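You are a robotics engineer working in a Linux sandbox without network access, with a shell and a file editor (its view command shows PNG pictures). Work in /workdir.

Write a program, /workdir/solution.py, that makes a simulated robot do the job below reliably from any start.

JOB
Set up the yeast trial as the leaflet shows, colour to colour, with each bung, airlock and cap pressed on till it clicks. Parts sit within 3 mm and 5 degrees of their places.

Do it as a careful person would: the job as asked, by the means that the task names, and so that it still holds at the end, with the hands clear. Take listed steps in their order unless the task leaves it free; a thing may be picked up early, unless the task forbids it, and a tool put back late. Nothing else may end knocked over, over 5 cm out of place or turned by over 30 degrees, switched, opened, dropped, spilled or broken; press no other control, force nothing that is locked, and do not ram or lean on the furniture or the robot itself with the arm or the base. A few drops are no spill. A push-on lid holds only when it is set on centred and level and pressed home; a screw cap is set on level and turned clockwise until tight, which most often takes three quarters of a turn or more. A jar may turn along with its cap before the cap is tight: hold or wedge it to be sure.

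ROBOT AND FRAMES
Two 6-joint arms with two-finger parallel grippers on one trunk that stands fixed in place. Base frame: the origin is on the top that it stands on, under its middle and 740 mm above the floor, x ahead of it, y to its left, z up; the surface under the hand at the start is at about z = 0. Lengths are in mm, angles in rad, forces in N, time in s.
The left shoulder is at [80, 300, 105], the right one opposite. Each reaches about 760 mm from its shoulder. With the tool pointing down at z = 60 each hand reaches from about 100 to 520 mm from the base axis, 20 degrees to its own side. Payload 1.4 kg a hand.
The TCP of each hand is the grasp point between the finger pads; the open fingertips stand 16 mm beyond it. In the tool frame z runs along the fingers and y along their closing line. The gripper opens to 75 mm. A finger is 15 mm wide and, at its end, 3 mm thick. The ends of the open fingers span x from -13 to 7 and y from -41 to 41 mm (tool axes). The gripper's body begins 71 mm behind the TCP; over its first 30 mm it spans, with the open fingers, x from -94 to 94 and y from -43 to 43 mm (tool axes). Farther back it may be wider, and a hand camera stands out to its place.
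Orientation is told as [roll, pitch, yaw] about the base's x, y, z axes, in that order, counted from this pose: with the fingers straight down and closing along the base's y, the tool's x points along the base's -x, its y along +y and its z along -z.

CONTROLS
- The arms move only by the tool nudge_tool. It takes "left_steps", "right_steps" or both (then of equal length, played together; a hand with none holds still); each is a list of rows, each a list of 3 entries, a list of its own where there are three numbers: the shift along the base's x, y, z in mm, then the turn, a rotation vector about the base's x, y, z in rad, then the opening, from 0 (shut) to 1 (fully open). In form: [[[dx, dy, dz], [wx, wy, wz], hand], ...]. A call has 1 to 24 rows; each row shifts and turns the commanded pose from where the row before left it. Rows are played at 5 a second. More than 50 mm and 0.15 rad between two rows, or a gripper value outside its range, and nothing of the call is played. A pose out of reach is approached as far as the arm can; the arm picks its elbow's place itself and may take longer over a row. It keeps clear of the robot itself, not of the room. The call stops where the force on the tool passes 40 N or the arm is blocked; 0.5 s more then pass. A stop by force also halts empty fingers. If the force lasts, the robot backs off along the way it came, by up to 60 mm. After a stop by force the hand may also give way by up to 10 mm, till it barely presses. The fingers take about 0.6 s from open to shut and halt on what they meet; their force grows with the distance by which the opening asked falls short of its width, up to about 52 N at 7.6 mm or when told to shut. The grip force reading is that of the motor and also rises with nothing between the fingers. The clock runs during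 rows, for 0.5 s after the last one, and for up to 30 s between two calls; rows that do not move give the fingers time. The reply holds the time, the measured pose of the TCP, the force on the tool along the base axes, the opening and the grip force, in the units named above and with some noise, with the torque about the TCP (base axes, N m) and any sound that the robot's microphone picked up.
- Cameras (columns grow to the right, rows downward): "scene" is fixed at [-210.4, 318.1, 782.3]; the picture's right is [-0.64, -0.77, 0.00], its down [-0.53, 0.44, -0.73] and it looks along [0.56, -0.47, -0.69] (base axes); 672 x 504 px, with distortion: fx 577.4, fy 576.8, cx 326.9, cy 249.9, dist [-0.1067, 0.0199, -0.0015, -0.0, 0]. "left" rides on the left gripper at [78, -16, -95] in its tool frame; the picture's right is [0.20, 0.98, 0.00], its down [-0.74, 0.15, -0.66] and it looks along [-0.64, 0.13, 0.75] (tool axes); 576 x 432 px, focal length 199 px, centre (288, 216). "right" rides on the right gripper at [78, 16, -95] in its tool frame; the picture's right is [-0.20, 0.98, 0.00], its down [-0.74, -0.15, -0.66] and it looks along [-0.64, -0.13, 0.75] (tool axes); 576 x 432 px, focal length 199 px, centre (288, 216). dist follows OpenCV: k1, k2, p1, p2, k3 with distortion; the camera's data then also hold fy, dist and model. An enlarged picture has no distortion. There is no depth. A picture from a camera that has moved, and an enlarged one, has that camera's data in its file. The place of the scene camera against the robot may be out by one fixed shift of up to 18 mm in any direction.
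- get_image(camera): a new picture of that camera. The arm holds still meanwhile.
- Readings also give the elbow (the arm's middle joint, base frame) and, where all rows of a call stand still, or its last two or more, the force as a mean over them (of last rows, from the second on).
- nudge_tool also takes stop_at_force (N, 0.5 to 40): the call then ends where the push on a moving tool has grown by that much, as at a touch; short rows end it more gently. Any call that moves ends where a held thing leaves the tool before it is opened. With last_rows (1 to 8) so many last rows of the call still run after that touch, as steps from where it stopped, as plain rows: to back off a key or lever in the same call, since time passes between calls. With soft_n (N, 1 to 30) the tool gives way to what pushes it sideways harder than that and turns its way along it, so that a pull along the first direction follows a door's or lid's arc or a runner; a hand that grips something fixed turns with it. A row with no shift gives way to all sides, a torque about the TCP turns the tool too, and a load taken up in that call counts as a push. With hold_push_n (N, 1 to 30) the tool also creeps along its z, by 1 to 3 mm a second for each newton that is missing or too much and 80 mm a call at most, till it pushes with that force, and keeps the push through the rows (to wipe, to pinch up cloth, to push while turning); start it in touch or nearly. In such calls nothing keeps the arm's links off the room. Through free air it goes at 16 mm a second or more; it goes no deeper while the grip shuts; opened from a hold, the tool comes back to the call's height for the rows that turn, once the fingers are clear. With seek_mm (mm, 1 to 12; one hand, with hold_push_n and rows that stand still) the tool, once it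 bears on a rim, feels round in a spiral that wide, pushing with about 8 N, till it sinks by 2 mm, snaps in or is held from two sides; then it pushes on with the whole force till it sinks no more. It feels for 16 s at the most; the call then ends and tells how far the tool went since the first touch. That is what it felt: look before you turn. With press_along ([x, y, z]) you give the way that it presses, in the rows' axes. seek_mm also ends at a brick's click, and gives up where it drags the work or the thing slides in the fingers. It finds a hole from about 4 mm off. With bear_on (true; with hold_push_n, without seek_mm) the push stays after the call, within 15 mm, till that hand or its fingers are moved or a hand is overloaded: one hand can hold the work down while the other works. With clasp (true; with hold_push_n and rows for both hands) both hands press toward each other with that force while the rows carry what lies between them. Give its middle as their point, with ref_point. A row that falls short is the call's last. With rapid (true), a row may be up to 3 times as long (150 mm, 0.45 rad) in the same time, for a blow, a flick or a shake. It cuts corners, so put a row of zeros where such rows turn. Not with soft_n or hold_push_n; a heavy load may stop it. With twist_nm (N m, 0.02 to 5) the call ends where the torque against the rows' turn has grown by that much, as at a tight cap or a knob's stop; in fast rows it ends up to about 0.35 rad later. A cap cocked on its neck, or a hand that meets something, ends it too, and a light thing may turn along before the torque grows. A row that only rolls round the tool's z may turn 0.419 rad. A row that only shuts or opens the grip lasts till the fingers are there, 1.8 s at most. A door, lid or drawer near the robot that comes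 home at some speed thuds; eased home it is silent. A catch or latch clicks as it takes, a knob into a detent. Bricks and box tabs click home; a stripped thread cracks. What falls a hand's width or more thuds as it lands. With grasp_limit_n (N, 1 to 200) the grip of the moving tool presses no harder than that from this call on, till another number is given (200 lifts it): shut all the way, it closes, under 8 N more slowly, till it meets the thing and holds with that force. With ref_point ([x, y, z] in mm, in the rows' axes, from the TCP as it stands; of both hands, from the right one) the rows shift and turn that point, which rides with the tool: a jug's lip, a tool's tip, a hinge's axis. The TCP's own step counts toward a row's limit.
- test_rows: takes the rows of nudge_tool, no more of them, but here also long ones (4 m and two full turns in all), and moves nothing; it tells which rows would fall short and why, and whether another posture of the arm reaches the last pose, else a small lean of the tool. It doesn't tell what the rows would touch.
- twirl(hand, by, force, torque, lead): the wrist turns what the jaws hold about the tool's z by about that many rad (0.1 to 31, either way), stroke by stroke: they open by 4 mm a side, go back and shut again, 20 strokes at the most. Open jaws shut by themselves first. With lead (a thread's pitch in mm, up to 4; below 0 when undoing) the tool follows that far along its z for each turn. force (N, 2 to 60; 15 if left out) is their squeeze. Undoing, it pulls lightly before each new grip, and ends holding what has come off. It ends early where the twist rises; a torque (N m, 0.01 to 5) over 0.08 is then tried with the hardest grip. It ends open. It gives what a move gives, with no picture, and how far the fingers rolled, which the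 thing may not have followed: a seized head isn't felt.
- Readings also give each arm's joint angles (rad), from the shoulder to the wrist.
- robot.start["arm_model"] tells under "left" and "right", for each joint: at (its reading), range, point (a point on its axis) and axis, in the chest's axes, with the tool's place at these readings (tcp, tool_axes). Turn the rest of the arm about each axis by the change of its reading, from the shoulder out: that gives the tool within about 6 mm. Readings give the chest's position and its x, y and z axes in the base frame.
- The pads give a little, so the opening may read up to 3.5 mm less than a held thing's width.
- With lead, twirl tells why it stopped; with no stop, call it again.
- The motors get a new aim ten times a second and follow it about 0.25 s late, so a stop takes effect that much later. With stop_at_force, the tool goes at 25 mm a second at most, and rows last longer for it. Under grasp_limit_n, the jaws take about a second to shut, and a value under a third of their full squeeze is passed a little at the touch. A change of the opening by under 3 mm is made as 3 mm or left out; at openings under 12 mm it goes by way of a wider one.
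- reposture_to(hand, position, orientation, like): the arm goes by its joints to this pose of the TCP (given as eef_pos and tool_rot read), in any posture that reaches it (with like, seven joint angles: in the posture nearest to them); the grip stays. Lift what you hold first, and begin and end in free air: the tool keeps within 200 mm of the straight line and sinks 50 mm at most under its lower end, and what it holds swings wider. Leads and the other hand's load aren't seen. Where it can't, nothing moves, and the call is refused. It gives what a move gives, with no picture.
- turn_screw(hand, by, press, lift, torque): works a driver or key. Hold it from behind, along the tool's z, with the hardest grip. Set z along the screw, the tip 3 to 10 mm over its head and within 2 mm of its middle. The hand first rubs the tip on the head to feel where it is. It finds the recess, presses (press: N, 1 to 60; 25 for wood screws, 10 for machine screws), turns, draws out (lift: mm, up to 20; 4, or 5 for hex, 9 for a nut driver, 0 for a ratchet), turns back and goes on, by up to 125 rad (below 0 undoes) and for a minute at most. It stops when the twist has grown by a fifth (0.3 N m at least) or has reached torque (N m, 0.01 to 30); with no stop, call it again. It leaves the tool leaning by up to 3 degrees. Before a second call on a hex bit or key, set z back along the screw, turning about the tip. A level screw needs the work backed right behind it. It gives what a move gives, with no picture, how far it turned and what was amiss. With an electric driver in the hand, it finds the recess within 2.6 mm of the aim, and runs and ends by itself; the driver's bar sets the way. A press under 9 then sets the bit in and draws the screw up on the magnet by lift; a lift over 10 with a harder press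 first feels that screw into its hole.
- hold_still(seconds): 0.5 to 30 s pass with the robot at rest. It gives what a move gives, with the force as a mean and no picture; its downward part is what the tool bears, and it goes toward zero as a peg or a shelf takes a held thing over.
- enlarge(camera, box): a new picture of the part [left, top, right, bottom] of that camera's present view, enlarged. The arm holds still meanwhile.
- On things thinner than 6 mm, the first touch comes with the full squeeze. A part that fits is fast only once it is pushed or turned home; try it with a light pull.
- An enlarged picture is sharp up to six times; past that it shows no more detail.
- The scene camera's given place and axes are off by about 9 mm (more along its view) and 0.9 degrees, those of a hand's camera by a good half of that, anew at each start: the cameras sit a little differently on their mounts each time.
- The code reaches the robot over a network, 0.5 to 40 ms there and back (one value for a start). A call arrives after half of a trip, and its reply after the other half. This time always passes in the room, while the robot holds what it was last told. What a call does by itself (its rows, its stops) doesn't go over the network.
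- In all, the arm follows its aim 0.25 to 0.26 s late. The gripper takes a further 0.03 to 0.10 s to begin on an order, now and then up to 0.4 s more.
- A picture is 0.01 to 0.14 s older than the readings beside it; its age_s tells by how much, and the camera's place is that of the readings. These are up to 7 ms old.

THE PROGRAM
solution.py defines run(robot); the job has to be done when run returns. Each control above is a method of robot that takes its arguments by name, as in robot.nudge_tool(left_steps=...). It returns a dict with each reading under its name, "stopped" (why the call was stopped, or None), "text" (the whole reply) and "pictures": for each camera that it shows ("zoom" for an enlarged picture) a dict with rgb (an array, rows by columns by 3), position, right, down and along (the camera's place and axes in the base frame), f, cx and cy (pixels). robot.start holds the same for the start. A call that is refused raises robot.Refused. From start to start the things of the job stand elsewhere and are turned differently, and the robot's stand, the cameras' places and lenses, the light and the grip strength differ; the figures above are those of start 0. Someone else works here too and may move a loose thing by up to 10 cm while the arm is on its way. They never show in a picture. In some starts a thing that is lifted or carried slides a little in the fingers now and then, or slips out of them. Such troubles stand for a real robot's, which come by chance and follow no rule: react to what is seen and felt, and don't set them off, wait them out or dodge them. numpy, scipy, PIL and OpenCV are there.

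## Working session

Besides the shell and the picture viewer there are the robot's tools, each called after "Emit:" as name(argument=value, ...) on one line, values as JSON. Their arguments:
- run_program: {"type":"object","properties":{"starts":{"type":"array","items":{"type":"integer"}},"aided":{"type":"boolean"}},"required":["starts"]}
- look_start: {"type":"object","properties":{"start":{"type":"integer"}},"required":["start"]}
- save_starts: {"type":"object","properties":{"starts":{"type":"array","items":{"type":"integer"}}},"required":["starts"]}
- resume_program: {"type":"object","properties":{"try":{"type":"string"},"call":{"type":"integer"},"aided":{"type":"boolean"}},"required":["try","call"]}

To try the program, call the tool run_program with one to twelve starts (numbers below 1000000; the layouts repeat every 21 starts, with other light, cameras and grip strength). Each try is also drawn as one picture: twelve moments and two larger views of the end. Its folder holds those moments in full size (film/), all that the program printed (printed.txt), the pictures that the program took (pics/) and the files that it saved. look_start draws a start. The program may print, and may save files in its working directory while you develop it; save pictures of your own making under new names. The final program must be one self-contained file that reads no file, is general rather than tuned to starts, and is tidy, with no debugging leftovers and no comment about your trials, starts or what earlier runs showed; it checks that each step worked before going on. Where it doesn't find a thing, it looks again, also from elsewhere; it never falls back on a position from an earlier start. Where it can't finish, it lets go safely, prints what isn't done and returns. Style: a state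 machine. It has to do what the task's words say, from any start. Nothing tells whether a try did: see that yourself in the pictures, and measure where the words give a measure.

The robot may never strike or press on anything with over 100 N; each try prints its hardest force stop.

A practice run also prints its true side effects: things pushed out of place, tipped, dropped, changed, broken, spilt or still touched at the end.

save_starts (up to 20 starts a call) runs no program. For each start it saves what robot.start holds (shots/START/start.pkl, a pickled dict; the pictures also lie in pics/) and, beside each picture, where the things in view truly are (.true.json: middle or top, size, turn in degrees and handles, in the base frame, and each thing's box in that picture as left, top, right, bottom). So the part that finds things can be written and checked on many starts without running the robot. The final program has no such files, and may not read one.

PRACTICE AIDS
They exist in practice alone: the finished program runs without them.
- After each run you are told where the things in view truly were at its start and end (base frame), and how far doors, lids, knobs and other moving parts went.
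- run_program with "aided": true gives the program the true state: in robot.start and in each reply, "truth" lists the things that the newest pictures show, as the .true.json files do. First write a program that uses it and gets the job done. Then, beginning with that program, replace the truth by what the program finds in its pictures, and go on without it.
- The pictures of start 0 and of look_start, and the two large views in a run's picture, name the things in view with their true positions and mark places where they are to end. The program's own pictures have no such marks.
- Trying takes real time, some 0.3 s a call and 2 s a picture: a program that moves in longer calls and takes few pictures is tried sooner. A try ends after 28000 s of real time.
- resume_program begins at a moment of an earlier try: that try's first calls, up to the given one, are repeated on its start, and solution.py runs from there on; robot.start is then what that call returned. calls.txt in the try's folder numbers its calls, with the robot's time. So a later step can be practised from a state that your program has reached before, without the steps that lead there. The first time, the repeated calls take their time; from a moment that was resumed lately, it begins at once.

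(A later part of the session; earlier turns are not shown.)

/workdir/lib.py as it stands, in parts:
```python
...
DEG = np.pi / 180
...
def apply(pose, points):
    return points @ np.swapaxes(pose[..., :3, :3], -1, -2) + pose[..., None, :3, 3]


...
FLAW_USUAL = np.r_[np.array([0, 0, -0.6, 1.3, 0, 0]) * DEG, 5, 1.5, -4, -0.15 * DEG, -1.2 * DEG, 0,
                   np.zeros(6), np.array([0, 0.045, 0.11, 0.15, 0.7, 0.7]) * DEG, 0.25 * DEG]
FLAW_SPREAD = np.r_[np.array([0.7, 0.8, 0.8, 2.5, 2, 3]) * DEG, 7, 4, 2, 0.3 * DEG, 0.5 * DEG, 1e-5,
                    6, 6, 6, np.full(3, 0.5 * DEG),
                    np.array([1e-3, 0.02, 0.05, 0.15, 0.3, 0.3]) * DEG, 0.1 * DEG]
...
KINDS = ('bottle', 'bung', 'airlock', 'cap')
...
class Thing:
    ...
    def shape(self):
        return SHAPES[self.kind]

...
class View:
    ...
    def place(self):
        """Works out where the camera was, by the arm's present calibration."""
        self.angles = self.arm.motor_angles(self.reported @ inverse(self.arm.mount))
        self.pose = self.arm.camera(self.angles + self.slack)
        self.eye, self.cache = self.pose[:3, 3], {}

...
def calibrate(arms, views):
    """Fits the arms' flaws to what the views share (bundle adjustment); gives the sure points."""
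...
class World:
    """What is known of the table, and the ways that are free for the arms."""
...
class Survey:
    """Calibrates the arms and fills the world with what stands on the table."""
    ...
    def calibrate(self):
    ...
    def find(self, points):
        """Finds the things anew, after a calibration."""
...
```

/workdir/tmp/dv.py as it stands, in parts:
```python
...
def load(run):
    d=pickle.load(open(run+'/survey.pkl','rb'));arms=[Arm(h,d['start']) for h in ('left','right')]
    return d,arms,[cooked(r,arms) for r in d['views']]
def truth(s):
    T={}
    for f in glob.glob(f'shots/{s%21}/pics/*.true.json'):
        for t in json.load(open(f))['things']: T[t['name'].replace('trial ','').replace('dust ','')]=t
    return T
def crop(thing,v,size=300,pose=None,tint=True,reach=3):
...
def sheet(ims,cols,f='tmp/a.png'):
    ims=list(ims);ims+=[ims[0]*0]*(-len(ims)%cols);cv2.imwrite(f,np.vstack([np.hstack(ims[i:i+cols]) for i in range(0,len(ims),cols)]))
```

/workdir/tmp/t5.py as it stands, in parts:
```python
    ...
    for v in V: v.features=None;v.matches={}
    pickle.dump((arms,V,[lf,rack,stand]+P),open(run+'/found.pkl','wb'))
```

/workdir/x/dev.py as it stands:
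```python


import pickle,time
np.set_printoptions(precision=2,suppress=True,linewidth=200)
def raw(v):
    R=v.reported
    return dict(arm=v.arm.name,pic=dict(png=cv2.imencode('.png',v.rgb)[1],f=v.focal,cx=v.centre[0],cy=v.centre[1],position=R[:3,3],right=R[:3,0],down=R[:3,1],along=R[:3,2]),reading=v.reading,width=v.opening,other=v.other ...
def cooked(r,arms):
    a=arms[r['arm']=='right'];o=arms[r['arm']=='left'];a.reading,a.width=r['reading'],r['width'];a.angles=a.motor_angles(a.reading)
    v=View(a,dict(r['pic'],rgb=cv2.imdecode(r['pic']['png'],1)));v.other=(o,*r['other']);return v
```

Emit:
run_program(starts=[2,5,19,12])

```text
start 2: the program ran to its end; ended at 246 s after 139 calls; force stops 0; side effects: none; picture: runs/009_start2/film.png
truly, at the start (base frame, mm): red trial bottle middle [456.0, -10.0, 64.0], turned -45.0 degrees; yellow trial bottle middle [250.0, -185.0, 64.0], turned 119.0 degrees; blue trial bottle middle [214.0, -46.0, 64.0], turned 63.0 degrees; red bung middle [326.0, 342.0, 14.0], turned -154.0 degrees; red airlock middle [196.0, -400.0, 17.0], turned -99.0 degrees; red dust cap middle [574.0, -419.0, 8.0], turned 177.0 degrees; yellow bung middle [151.0, 36.0, 14.0], turned 180.0 degrees; yellow airlock middle [517.0, -249.0, 17.0], turned -86.0 degrees; yellow dust cap middle [341.0, -312.0, 8.0], turned 80.0 degrees; blue bung middle [456.0, 152.0, 14.0], turned -135.0 degrees; blue airlock middle [489.0, -135.0, 17.0], turned 29.0 degrees; blue dust cap middle [317.0, -436.0, 8.0], turned 72.0 degrees; airlock stand middle [450.0, -390.0, 14.0], turned -90.0 degrees; leaflet middle [676.0, -121.0, 133.0], turned -90.0 degrees
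truly, at the end (base frame, mm): red trial bottle middle [456.0, -10.0, 64.0], turned -45.0 degrees; yellow trial bottle middle [250.0, -185.0, 64.0], turned 119.0 degrees; blue trial bottle middle [214.0, -46.0, 64.0], turned 63.0 degrees; red bung middle [326.0, 342.0, 14.0], turned -154.0 degrees; red airlock middle [196.0, -400.0, 17.0], turned -99.0 degrees; yellow bung middle [151.0, 36.0, 14.0], turned 180.0 degrees; yellow dust cap middle [341.0, -312.0, 8.0], turned 80.0 degrees; blue bung middle [456.0, 152.0, 14.0], turned -135.0 degrees; blue dust cap middle [317.0, -436.0, 8.0], turned 72.0 degrees
 380 396
rack 0.81 0.82
stand 0.75 0.94
red True [('bung', 567.0, -422.0, 7.0, 0.86), ('cap', 567.0, -423.0, 8.0, 1.0), ('bottle', 450.0, -13.0, 62.0, 0.77), ('airlock', 190.0, -389.0, 19.0, 0.86), ('bung', 321.0, 338.0, 19.0, 1.0), ('cap', 322.0, 339.0, 19.0, 0.51)]
red False []
yellow True [('airlock', 510.0, -240.0, 15.0, 0.79), ('bung', 334.0, -315.0, 9.0, 0.89), ('cap', 334.0, -316.0, 8.0, 0.87), ('bung', 146.0, 33.0, 19.0, 0.85), ('cap', 146.0, 33.0, 19.0, 0.45), ('bottle', 243.0, -188.0, 60.0, 0.7)]
yellow False [('cap', 147.0, 34.0, 22.0, 0.56), ('cap', 343.0, -999.0, 20.0, 0.44)]
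blue True [('airlock', 472.0, -145.0, 17.0, 0.98), ('bung', 451.0, 148.0, 20.0, 0.99), ('cap', 451.0, 148.0, 20.0, 0.43), ('bung', 309.0, -437.0, 9.0, 0.71), ('cap', 310.0, -439.0, 9.0, 1.0), ('bottle', 208.0, -48.0, 61.0, 0.72)]
blue False []
level [-0.04  0.09 -0.74] [  0.1   0.   -0.4  -0.6   0.6 -10.8  -0.6   0.3   0.3   0.3]
labels [[0.0, 0.0, 2.0], [0.0, 2.0, 0.0], [2.0, 0.0, 0.0]]
                                                                                                                                                                                                                                                                                                                                                                                                                                                                                                                                                                                                                                                                                                                                                                                                                                                                                                                                                                                                                                                                                                                                                                                                                                                                                                                                                                                                                                                                                                                                                             15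 27 245.6

start 5: the program ran to its end; ended at 241 s after 133 calls; force stops 0; side effects: none; picture: runs/009_start5/film.png
truly, at the start (base frame, mm): red trial bottle middle [242.0, 81.0, 64.0], turned -156.0 degrees; yellow trial bottle middle [276.0, -174.0, 64.0], turned -104.0 degrees; blue trial bottle middle [494.0, -267.0, 64.0], turned 122.0 degrees; red bung middle [506.0, -44.0, 14.0], turned -30.0 degrees; red airlock middle [382.0, -431.0, 17.0], turned -131.0 degrees; red dust cap middle [306.0, -539.0, 8.0], turned -110.0 degrees; yellow bung middle [532.0, 193.0, 14.0], turned 109.0 degrees; yellow airlock middle [266.0, -626.0, 17.0], turned 3.0 degrees; yellow dust cap middle [543.0, -469.0, 8.0], turned 6.0 degrees; blue bung middle [414.0, 66.0, 14.0], turned 160.0 degrees; blue airlock middle [239.0, -410.0, 17.0], turned 16.0 degrees; blue dust cap middle [194.0, -213.0, 8.0], turned -83.0 degrees; airlock stand middle [450.0, -490.0, 14.0], turned -90.0 degrees
truly, at the end (base frame, mm): red trial bottle middle [242.0, 81.0, 64.0], turned -156.0 degrees; yellow trial bottle middle [276.0, -174.0, 64.0], turned -104.0 degrees; blue trial bottle middle [494.0, -267.0, 64.0], turned 122.0 degrees; red bung middle [506.0, -44.0, 14.0], turned -30.0 degrees; red airlock middle [382.0, -431.0, 17.0], turned -131.0 degrees; red dust cap middle [306.0, -539.0, 8.0], turned -110.0 degrees; yellow bung middle [532.0, 193.0, 14.0], turned 109.0 degrees; yellow airlock middle [266.0, -626.0, 17.0], turned 3.0 degrees; yellow dust cap middle [543.0, -469.0, 8.0], turned 6.0 degrees; blue bung middle [414.0, 66.0, 14.0], turned 160.0 degrees; blue airlock middle [239.0, -410.0, 17.0], turned 16.0 degrees; blue dust cap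 middle [194.0, -213.0, 8.0], turned -83.0 degrees; leaflet middle [667.0, -208.0, 133.0], turned -93.0 degrees; airlock stand middle [450.0, -490.0, 14.0], turned -90.0 degrees
 106, 44, 79, 184, 0, 0, 243, 228, 381, 322, 406, 141, 29, 209]
leaflet 422 402
rack 0.79 0.77
stand 0.72 0.81
red True [('cap', 497.0, -44.0, 19.0, 0.49), ('bung', 497.0, -42.0, 18.0, 1.0), ('airlock', 381.0, -422.0, 17.0, 0.81), ('cap', 297.0, -539.0, 11.0, 1.0), ('bung', 297.0, -538.0, 9.0, 0.72), ('bottle', 232.0, 81.0, 59.0, 0.8)]
red False []
yellow True [('cap', 524.0, 194.0, 15.0, 0.45), ('bung', 522.0, 194.0, 17.0, 0.99), ('cap', 535.0, -469.0, 9.0, 0.97), ('bung', 534.0, -468.0, 8.0, 0.86), ('airlock', 244.0, -627.0, 20.0, 0.86), ('bottle', 267.0, -173.0, 61.0, 0.71)]
yellow False []
blue True [('bottle', 485.0, -265.0, 61.0, 0.79), ('cap', 406.0, 65.0, 17.0, 0.46), ('bung', 404.0, 67.0, 18.0, 0.99), ('airlock', 218.0, -413.0, 17.0, 0.89), ('cap', 184.0, -213.0, 9.0, 1.0), ('bung', 184.0, -212.0, 10.0, 0.76)]
blue False []
level [ 0.27 -0.06 -0.46] [ 0.8  0.   0.1  0.  -0.7 -0.1 -0.7 -0.   0.1  0.1  0.2]
labels [[0.0, 0.0, 2.4], [0.0, 0.6, 0.0], [1.0, 0.0, 0.0]]
                                                                                                                                                                                                                                                                                                                                                                                                                                                                                                                                                                                                                                                                                                                                                                                                                                                                                                                                                                                                                                                                                                                                                                                                                                                                                   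                                                                                                                                                                                                                                                                          15 23 241.3

start 19: the program ran to its end; ended at 240 s after 129 calls; force stops 0; side effects: none; picture: runs/009_start19/film.png
truly, at the start (base frame, mm): red trial bottle middle [174.0, -89.0, 64.0], turned -171.0 degrees; yellow trial bottle middle [248.0, 101.0, 64.0], turned -1.0 degrees; blue trial bottle middle [331.0, -146.0, 64.0], turned -176.0 degrees; red bung middle [240.0, 330.0, 14.0], turned -25.0 degrees; red airlock middle [556.0, -289.0, 17.0], turned 136.0 degrees; red dust cap middle [704.0, -171.0, 8.0], turned -92.0 degrees; yellow bung middle [48.0, 87.0, 14.0], turned 145.0 degrees; yellow airlock middle [781.0, -328.0, 17.0], turned 6.0 degrees; yellow dust cap middle [457.0, -404.0, 8.0], turned 53.0 degrees; blue bung middle [344.0, 74.0, 14.0], turned -144.0 degrees; blue airlock middle [391.0, -242.0, 17.0], turned 37.0 degrees; blue dust cap middle [356.0, -375.0, 8.0], turned -8.0 degrees; airlock stand middle [665.0, -240.0, 14.0], turned -45.0 degrees; leaflet middle [509.0, 120.0, 133.0], turned -42.0 degrees
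truly, at the end (base frame, mm): red trial bottle middle [174.0, -89.0, 64.0], turned -171.0 degrees; yellow trial bottle middle [248.0, 101.0, 64.0], turned -1.0 degrees; blue trial bottle middle [331.0, -146.0, 64.0], turned -176.0 degrees; red bung middle [240.0, 330.0, 14.0], turned -25.0 degrees; red airlock middle [556.0, -289.0, 17.0], turned 136.0 degrees; red dust cap middle [704.0, -171.0, 8.0], turned -92.0 degrees; yellow bung middle [48.0, 87.0, 14.0], turned 145.0 degrees; yellow airlock middle [781.0, -328.0, 17.0], turned 6.0 degrees; yellow dust cap middle [457.0, -404.0, 8.0], turned 53.0 degrees; blue bung middle [344.0, 74.0, 14.0], turned -144.0 degrees; blue airlock middle [391.0, -242.0, 17.0], turned 37.0 degrees; blue dust cap middle [356.0, -375.0, 8.0], turned -8.0 degrees
eaflet 336 399
rack 0.76 0.87
stand 0.71 0.89
red True [('bung', 720.0, -169.0, 3.0, 0.85), ('airlock', 720.0, -154.0, 5.0, 0.42), ('cap', 721.0, -169.0, 4.0, 0.96), ('airlock', 585.0, -299.0, 14.0, 0.82), ('bung', 252.0, 332.0, 10.0, 0.87), ('cap', 253.0, 334.0, 10.0, 0.5)]
red False []
yellow True [('bung', 474.0, -405.0, 2.0, 0.83), ('cap', 475.0, -404.0, 5.0, 0.97), ('airlock', 787.0, -329.0, 13.0, 0.84), ('cap', 772.0, -331.0, 12.0, 0.47), ('bung', 61.0, 88.0, 11.0, 0.99), ('cap', 61.0, 86.0, 13.0, 0.43), ('bottle', 262.0, 102.0, 55.0, 0.75)]
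yellow False []
blue True [('bung', 372.0, -373.0, 4.0, 0.67), ('cap', 372.0, -375.0, 6.0, 0.98), ('bung', 358.0, 75.0, 13.0, 0.82), ('cap', 359.0, 74.0, 13.0, 0.43), ('airlock', 397.0, -249.0, 12.0, 0.96), ('bottle', 345.0, -142.0, 61.0, 0.44), ('bottle', 346.0, -146.0, 57.0, 0.65)]
blue False []
level [0.34 0.   4.92] [ 0.6  0.1 -0.5 -1.  -1.6 -0.8  0.2  0.1  0.9  0.7]
labels [[0.0, 0.0, 2.0], [0.0, 1.0, 0.2], [0.4, 0.0, 0.0]]
                                                                                                                                                                                                                                                                                                                                                                                                                                                                                                                                                                                                                                                                                                                                                                                                                                                                                                                                                                                                                                                                                                                                                                                                                                                                                                                                                                                                                                                                                                                                                             14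 17 240.5

start 12: the program ran to its end; ended at 251 s after 140 calls; force stops 0; side effects: none; picture: runs/009_start12/film.png
truly, at the start (base frame, mm): red trial bottle middle [331.0, 31.0, 64.0], turned -38.0 degrees; yellow trial bottle middle [480.0, -86.0, 64.0], turned 168.0 degrees; blue trial bottle middle [304.0, 136.0, 64.0], turned -135.0 degrees; red bung middle [254.0, -40.0, 14.0], turned 5.0 degrees; red airlock middle [343.0, -649.0, 17.0], turned 17.0 degrees; red dust cap middle [471.0, -287.0, 8.0], turned -90.0 degrees; yellow bung middle [251.0, -356.0, 14.0], turned 16.0 degrees; yellow airlock middle [365.0, -438.0, 17.0], turned 46.0 degrees; yellow dust cap middle [532.0, -444.0, 8.0], turned -54.0 degrees; blue bung middle [190.0, 57.0, 14.0], turned 60.0 degrees; blue airlock middle [173.0, -524.0, 17.0], turned -59.0 degrees; blue dust cap middle [460.0, -348.0, 8.0], turned -10.0 degrees; airlock stand middle [450.0, -490.0, 14.0], turned -90.0 degrees; leaflet middle [650.0, -168.0, 133.0], turned -91.0 degrees
truly, at the end (base frame, mm): red trial bottle middle [331.0, 31.0, 64.0], turned -38.0 degrees; yellow trial bottle middle [480.0, -86.0, 64.0], turned 168.0 degrees; blue trial bottle middle [304.0, 136.0, 64.0], turned -135.0 degrees; red bung middle [254.0, -40.0, 14.0], turned 5.0 degrees; red airlock middle [343.0, -649.0, 17.0], turned 17.0 degrees; red dust cap middle [471.0, -287.0, 8.0], turned -90.0 degrees; yellow bung middle [251.0, -356.0, 14.0], turned 16.0 degrees; yellow airlock middle [365.0, -438.0, 17.0], turned 46.0 degrees; yellow dust cap middle [532.0, -444.0, 8.0], turned -54.0 degrees; blue bung middle [190.0, 57.0, 14.0], turned 60.0 degrees; blue airlock middle [173.0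, -524.0, 17.0], turned -59.0 degrees; blue dust cap middle [460.0, -348.0, 8.0], turned -10.0 degrees
, 349, 274, 317, 70, 9]
leaflet 409 398
rack 0.77 0.77
stand 0.58 0.91
red True [('bung', 477.0, -287.0, 10.0, 0.71), ('cap', 478.0, -288.0, 10.0, 1.0), ('airlock', 338.0, -654.0, 18.0, 0.89), ('bung', 262.0, -41.0, 17.0, 0.99), ('cap', 263.0, -43.0, 15.0, 0.44), ('bottle', 339.0, 31.0, 60.0, 0.8)]
red False []
yellow True [('bung', 538.0, -446.0, 9.0, 0.88), ('cap', 539.0, -447.0, 11.0, 0.97), ('airlock', 546.0, -460.0, 17.0, 0.45), ('airlock', 363.0, -448.0, 19.0, 0.74), ('bottle', 488.0, -87.0, 61.0, 0.84), ('bung', 258.0, -356.0, 19.0, 0.97), ('cap', 258.0, -357.0, 18.0, 0.6)]
yellow False []
blue True [('bung', 466.0, -348.0, 10.0, 0.68), ('cap', 467.0, -349.0, 10.0, 1.0), ('airlock', 172.0, -515.0, 16.0, 0.92), ('bung', 199.0, 56.0, 15.0, 0.91), ('cap', 199.0, 56.0, 15.0, 0.41), ('bottle', 312.0, 136.0, 59.0, 0.76)]
blue False []
level [0.26 0.38 2.51] [ 0.6 -0.3  0.2 -0.6  0.  -0.4  0.3  0.1  0.2 -1.2  0.2]
labels [[0.0, 0.0, 3.0], [0.0, 1.0, 0.0], [2.0, 0.0, 0.0]]
                                                                                                                                                                                                                                                                                                                                                                                                                                                                                                                                                                                                                                                                                                                                                                                                                                                                                                                                                                                                                                                                                                                                                                                                                                                                                                                                                              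                                                                                                                                                                                               15 26 251.4
```

```bash
cd /workdir && cat > tmp/t7.py <<'E'
from dv import *
import lib
class G: pass
for run in sys.argv[1:]:
    d,arms,V=load(run);T=truth(int(run.split('start')[1]));g=G();g.arms=arms;g.world=World(arms);S=Survey(g);S.views=V
    lib.print=lambda *a:print(*a) if a[0] in('BA','level') else None
    S.find(S.calibrate());Z=[]
    for k,name,r in d['zooms']:
        z=cooked(r,arms);z.slack=V[k].slack;z.place();Z.append((name,z))
    P=[p for p in g.world.things.values() if str(p) in T and p.kind in KINDS]
    A=np.array([apply(p.pose,np.array([[0,0,p.shape.height/2]]))[0] for p in P]);B=np.array([T[str(p)]['centre'] for p in P])
    a=(A-A.mean(0))[:,:2]@[1,1j];b=(B-B.mean(0))[:,:2]@[1,1j];k=np.vdot(b,a)/np.vdot(b,b);print(run,len(P),'scale',abs(k),np.angle(k,1),'res',abs(a-b*k/abs(k)).round(1),'z',(A-B)[:,2].round(1))
    print('slack',np.array([v.slack for v in V]).std(0)/DEG)
    for a in arms: print((a.flaws-FLAW_USUAL)/FLAW_SPREAD)
    for v in V: v.features=None;v.matches={}
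    pickle.dump((arms,V,g.world.things,Z,g.world.wells),open(run+'/found.pkl','wb'))
E
./py tmp/t7.py runs/009_*; cat > tmp/t6.py <<'E'
from dv import *
ims=[]
for s in (2,12):
  arms,V,D,Z,wells=pickle.load(open(f'runs/009_start{s}/found.pkl','rb'))
  for k in KINDS: ims+=[crop(D[n],z,320,tint=False) for n,z in Z if k in n and n in D][:3]
sheet(ims,6)
E
./py tmp/t6.py
```

```text
BA 48 1787 0.19 0.92 [345, 201, 90, 288, 239, 253, 158, 150, 227, 246, 225, 16, 121, 153, 0, 241, 226, 253, 284, 426, 347, 382, 102, 21, 121, 59, 90, 381, 0, 221, 63, 143, 28, 0, 0, 40, 80, 137, 190, 272, 246, 274, 332, 188, 54, 113, 230, 119]
level [0.31 0.32 2.85] [ 0.   0.1 -0.3  0.   0.1 -0.   0.1  0.  -0.  -0.1  0.1]
runs/009_start12 12 scale 1.000930724522283 -0.27210127587614463 res [0.4 0.6 0.6 0.7 0.3 0.9 0.5 1.1 0.5 0.7 0.9 1.5] z [-0.1 -0.1  0.1 -0.9  0.  -0.1  0.  -1.4 -0.  -0.4  0.1 -2.3]
slack [0.07 0.04 0.04 0.06 0.13 0.13]
[ 0.89 -0.08  0.67 -0.91 -1.39  1.07  0.09 -0.16  0.15  0.25 -0.28  0.   -0.85  0.01  0.46 -0.05  0.71  1.05  0.   -0.67 -0.56  0.76  0.54  0.49  0.71]
[-0.7  -0.23  0.02 -0.54  0.16 -0.84 -0.08  0.2  -0.15 -0.48  0.31 -0.   -0.76 -0.22  0.84 -0.19 -0.77 -0.67  0.   -0.4  -0.55  0.8   0.59  1.81 -0.03]
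BA 48 2073 0.21 0.91 [277, 107, 143, 149, 235, 251, 197, 137, 45, 177, 233, 48, 147, 121, 86, 206, 461, 182, 108, 547, 375, 374, 285, 28, 252, 433, 177, 332, 171, 60, 183, 235, 270, 376, 106, 80, 26, 17, 259, 147, 186, 228, 161, 348, 204, 401, 84, 47]
level [0.13 0.06 4.47] [ 0.1  0.  -1.6  0.4 -0.1 -1.6  0.3 -0.5  0.6  0.2 -0.1]
runs/009_start19 12 scale 1.0046951245293203 0.20881839861577198 res [1.7 1.4 1.4 4.2 1.9 0.6 1.1 3.4 0.9 0.9 1.3 0.8] z [-1.4  0.6 -0.  -0.5 -1.5  0.4 -0.5 -2.3  0.3  0.3 -1.7  0.1]
slack [0.08 0.03 0.04 0.09 0.11 0.12]
[ 1.4   0.67  0.91 -1.1  -1.33  0.11  0.31  0.33 -0.21  0.84 -1.03  0.   -0.64  0.48 -0.73 -0.56  0.45  0.57  0.    0.29 -0.35  0.45  0.34  0.78 -0.74]
[-0.89 -0.2  -0.1  -1.61  1.27 -1.24 -0.83 -0.37  0.2  -0.49  1.01 -0.    0.06  0.14 -0.24  0.22  0.15 -0.15  0.    0.34 -0.59  0.33  0.73  1.52 -0.02]
BA 48 1933 0.18 0.93 [246, 234, 76, 267, 210, 226, 160, 184, 243, 169, 134, 21, 103, 130, 0, 0, 229, 226, 501, 414, 462, 201, 20, 291, 118, 316, 253, 59, 34, 131, 210, 372, 224, 149, 234, 66, 284, 57, 148, 88, 113, 170, 71, 25, 167, 178, 295, 86]
level [0.04 0.02 0.12] [ 0.   0.2 -0.1 -0.1 -0.1  0.4 -0.2 -0.4  0.3  0.2 -0.3]
runs/009_start2 12 scale 1.000396044659438 -0.25963643619851445 res [0.4 0.3 1.1 0.3 0.3 0.8 0.5 1.1 0.1 0.5 0.6 0.3] z [-0.3 -0.1 -1.8 -0.2  0.5 -0.2 -0.5 -0.4  0.1  0.2 -0.3 -0.4]
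slack [0.07 0.03 0.03 0.04 0.11 0.09]
[ 0.64  0.2   0.05  0.57 -1.13 -0.67 -0.05  0.07 -0.05  0.7   0.69  0.    0.34  0.51 -0.28 -0.13 -0.35 -0.54  0.   -0.9  -0.89  1.08  0.32 -0.85 -0.73]
[-0.78  0.73  0.8   0.67  0.61 -2.17  0.09 -0.12  0.05 -0.63 -0.7  -0.    0.58  0.31  1.75  0.03 -0.09 -0.67  0.   -0.73 -1.27  0.39  0.71  0.83  0.16]
BA 48 2040 0.19 0.93 [288, 213, 46, 230, 148, 190, 140, 166, 240, 263, 153, 46, 118, 246, 17, 17, 291, 254, 482, 463, 481, 248, 60, 302, 367, 394, 62, 189, 49, 303, 177, 444, 402, 93, 138, 85, 169, 130, 17, 90, 222, 172, 208, 113, 0, 348, 62, 347]
level [ 0.37 -0.04  0.44] [ 0.1  0.2  0.1 -0.  -0.1 -0.2 -0.2 -0.3  0.2  0.2  0. ]
runs/009_start5 12 scale 1.0010046116952513 0.07096930928792639 res [0.4 0.2 0.2 1.  0.3 0.3 0.5 1.8 0.6 0.2 0.9 1.3] z [ 0.3 -0.4 -0.2 -4.  -0.5 -0.3 -0.1  0.1  0.2  0.1 -0.  -0.7]
slack [0.06 0.04 0.03 0.06 0.12 0.08]
[-0.72  0.1   0.79  0.38  1.05  0.42 -0.86 -0.89  0.05 -1.72  0.91 -0.    0.11 -1.09  0.88  0.81 -1.17 -0.95  0.   -0.78 -1.11  0.77  0.32  0.33 -0.41]
[-0.23  0.82  1.21  1.36 -0.53 -0.1   0.82  0.89 -0.02  1.65 -0.97 -0.   -0.66  0.66  0.14  0.28  0.27  0.38  0.   -0.12 -1.31  1.44  0.92  0.37  0.1 ]
```

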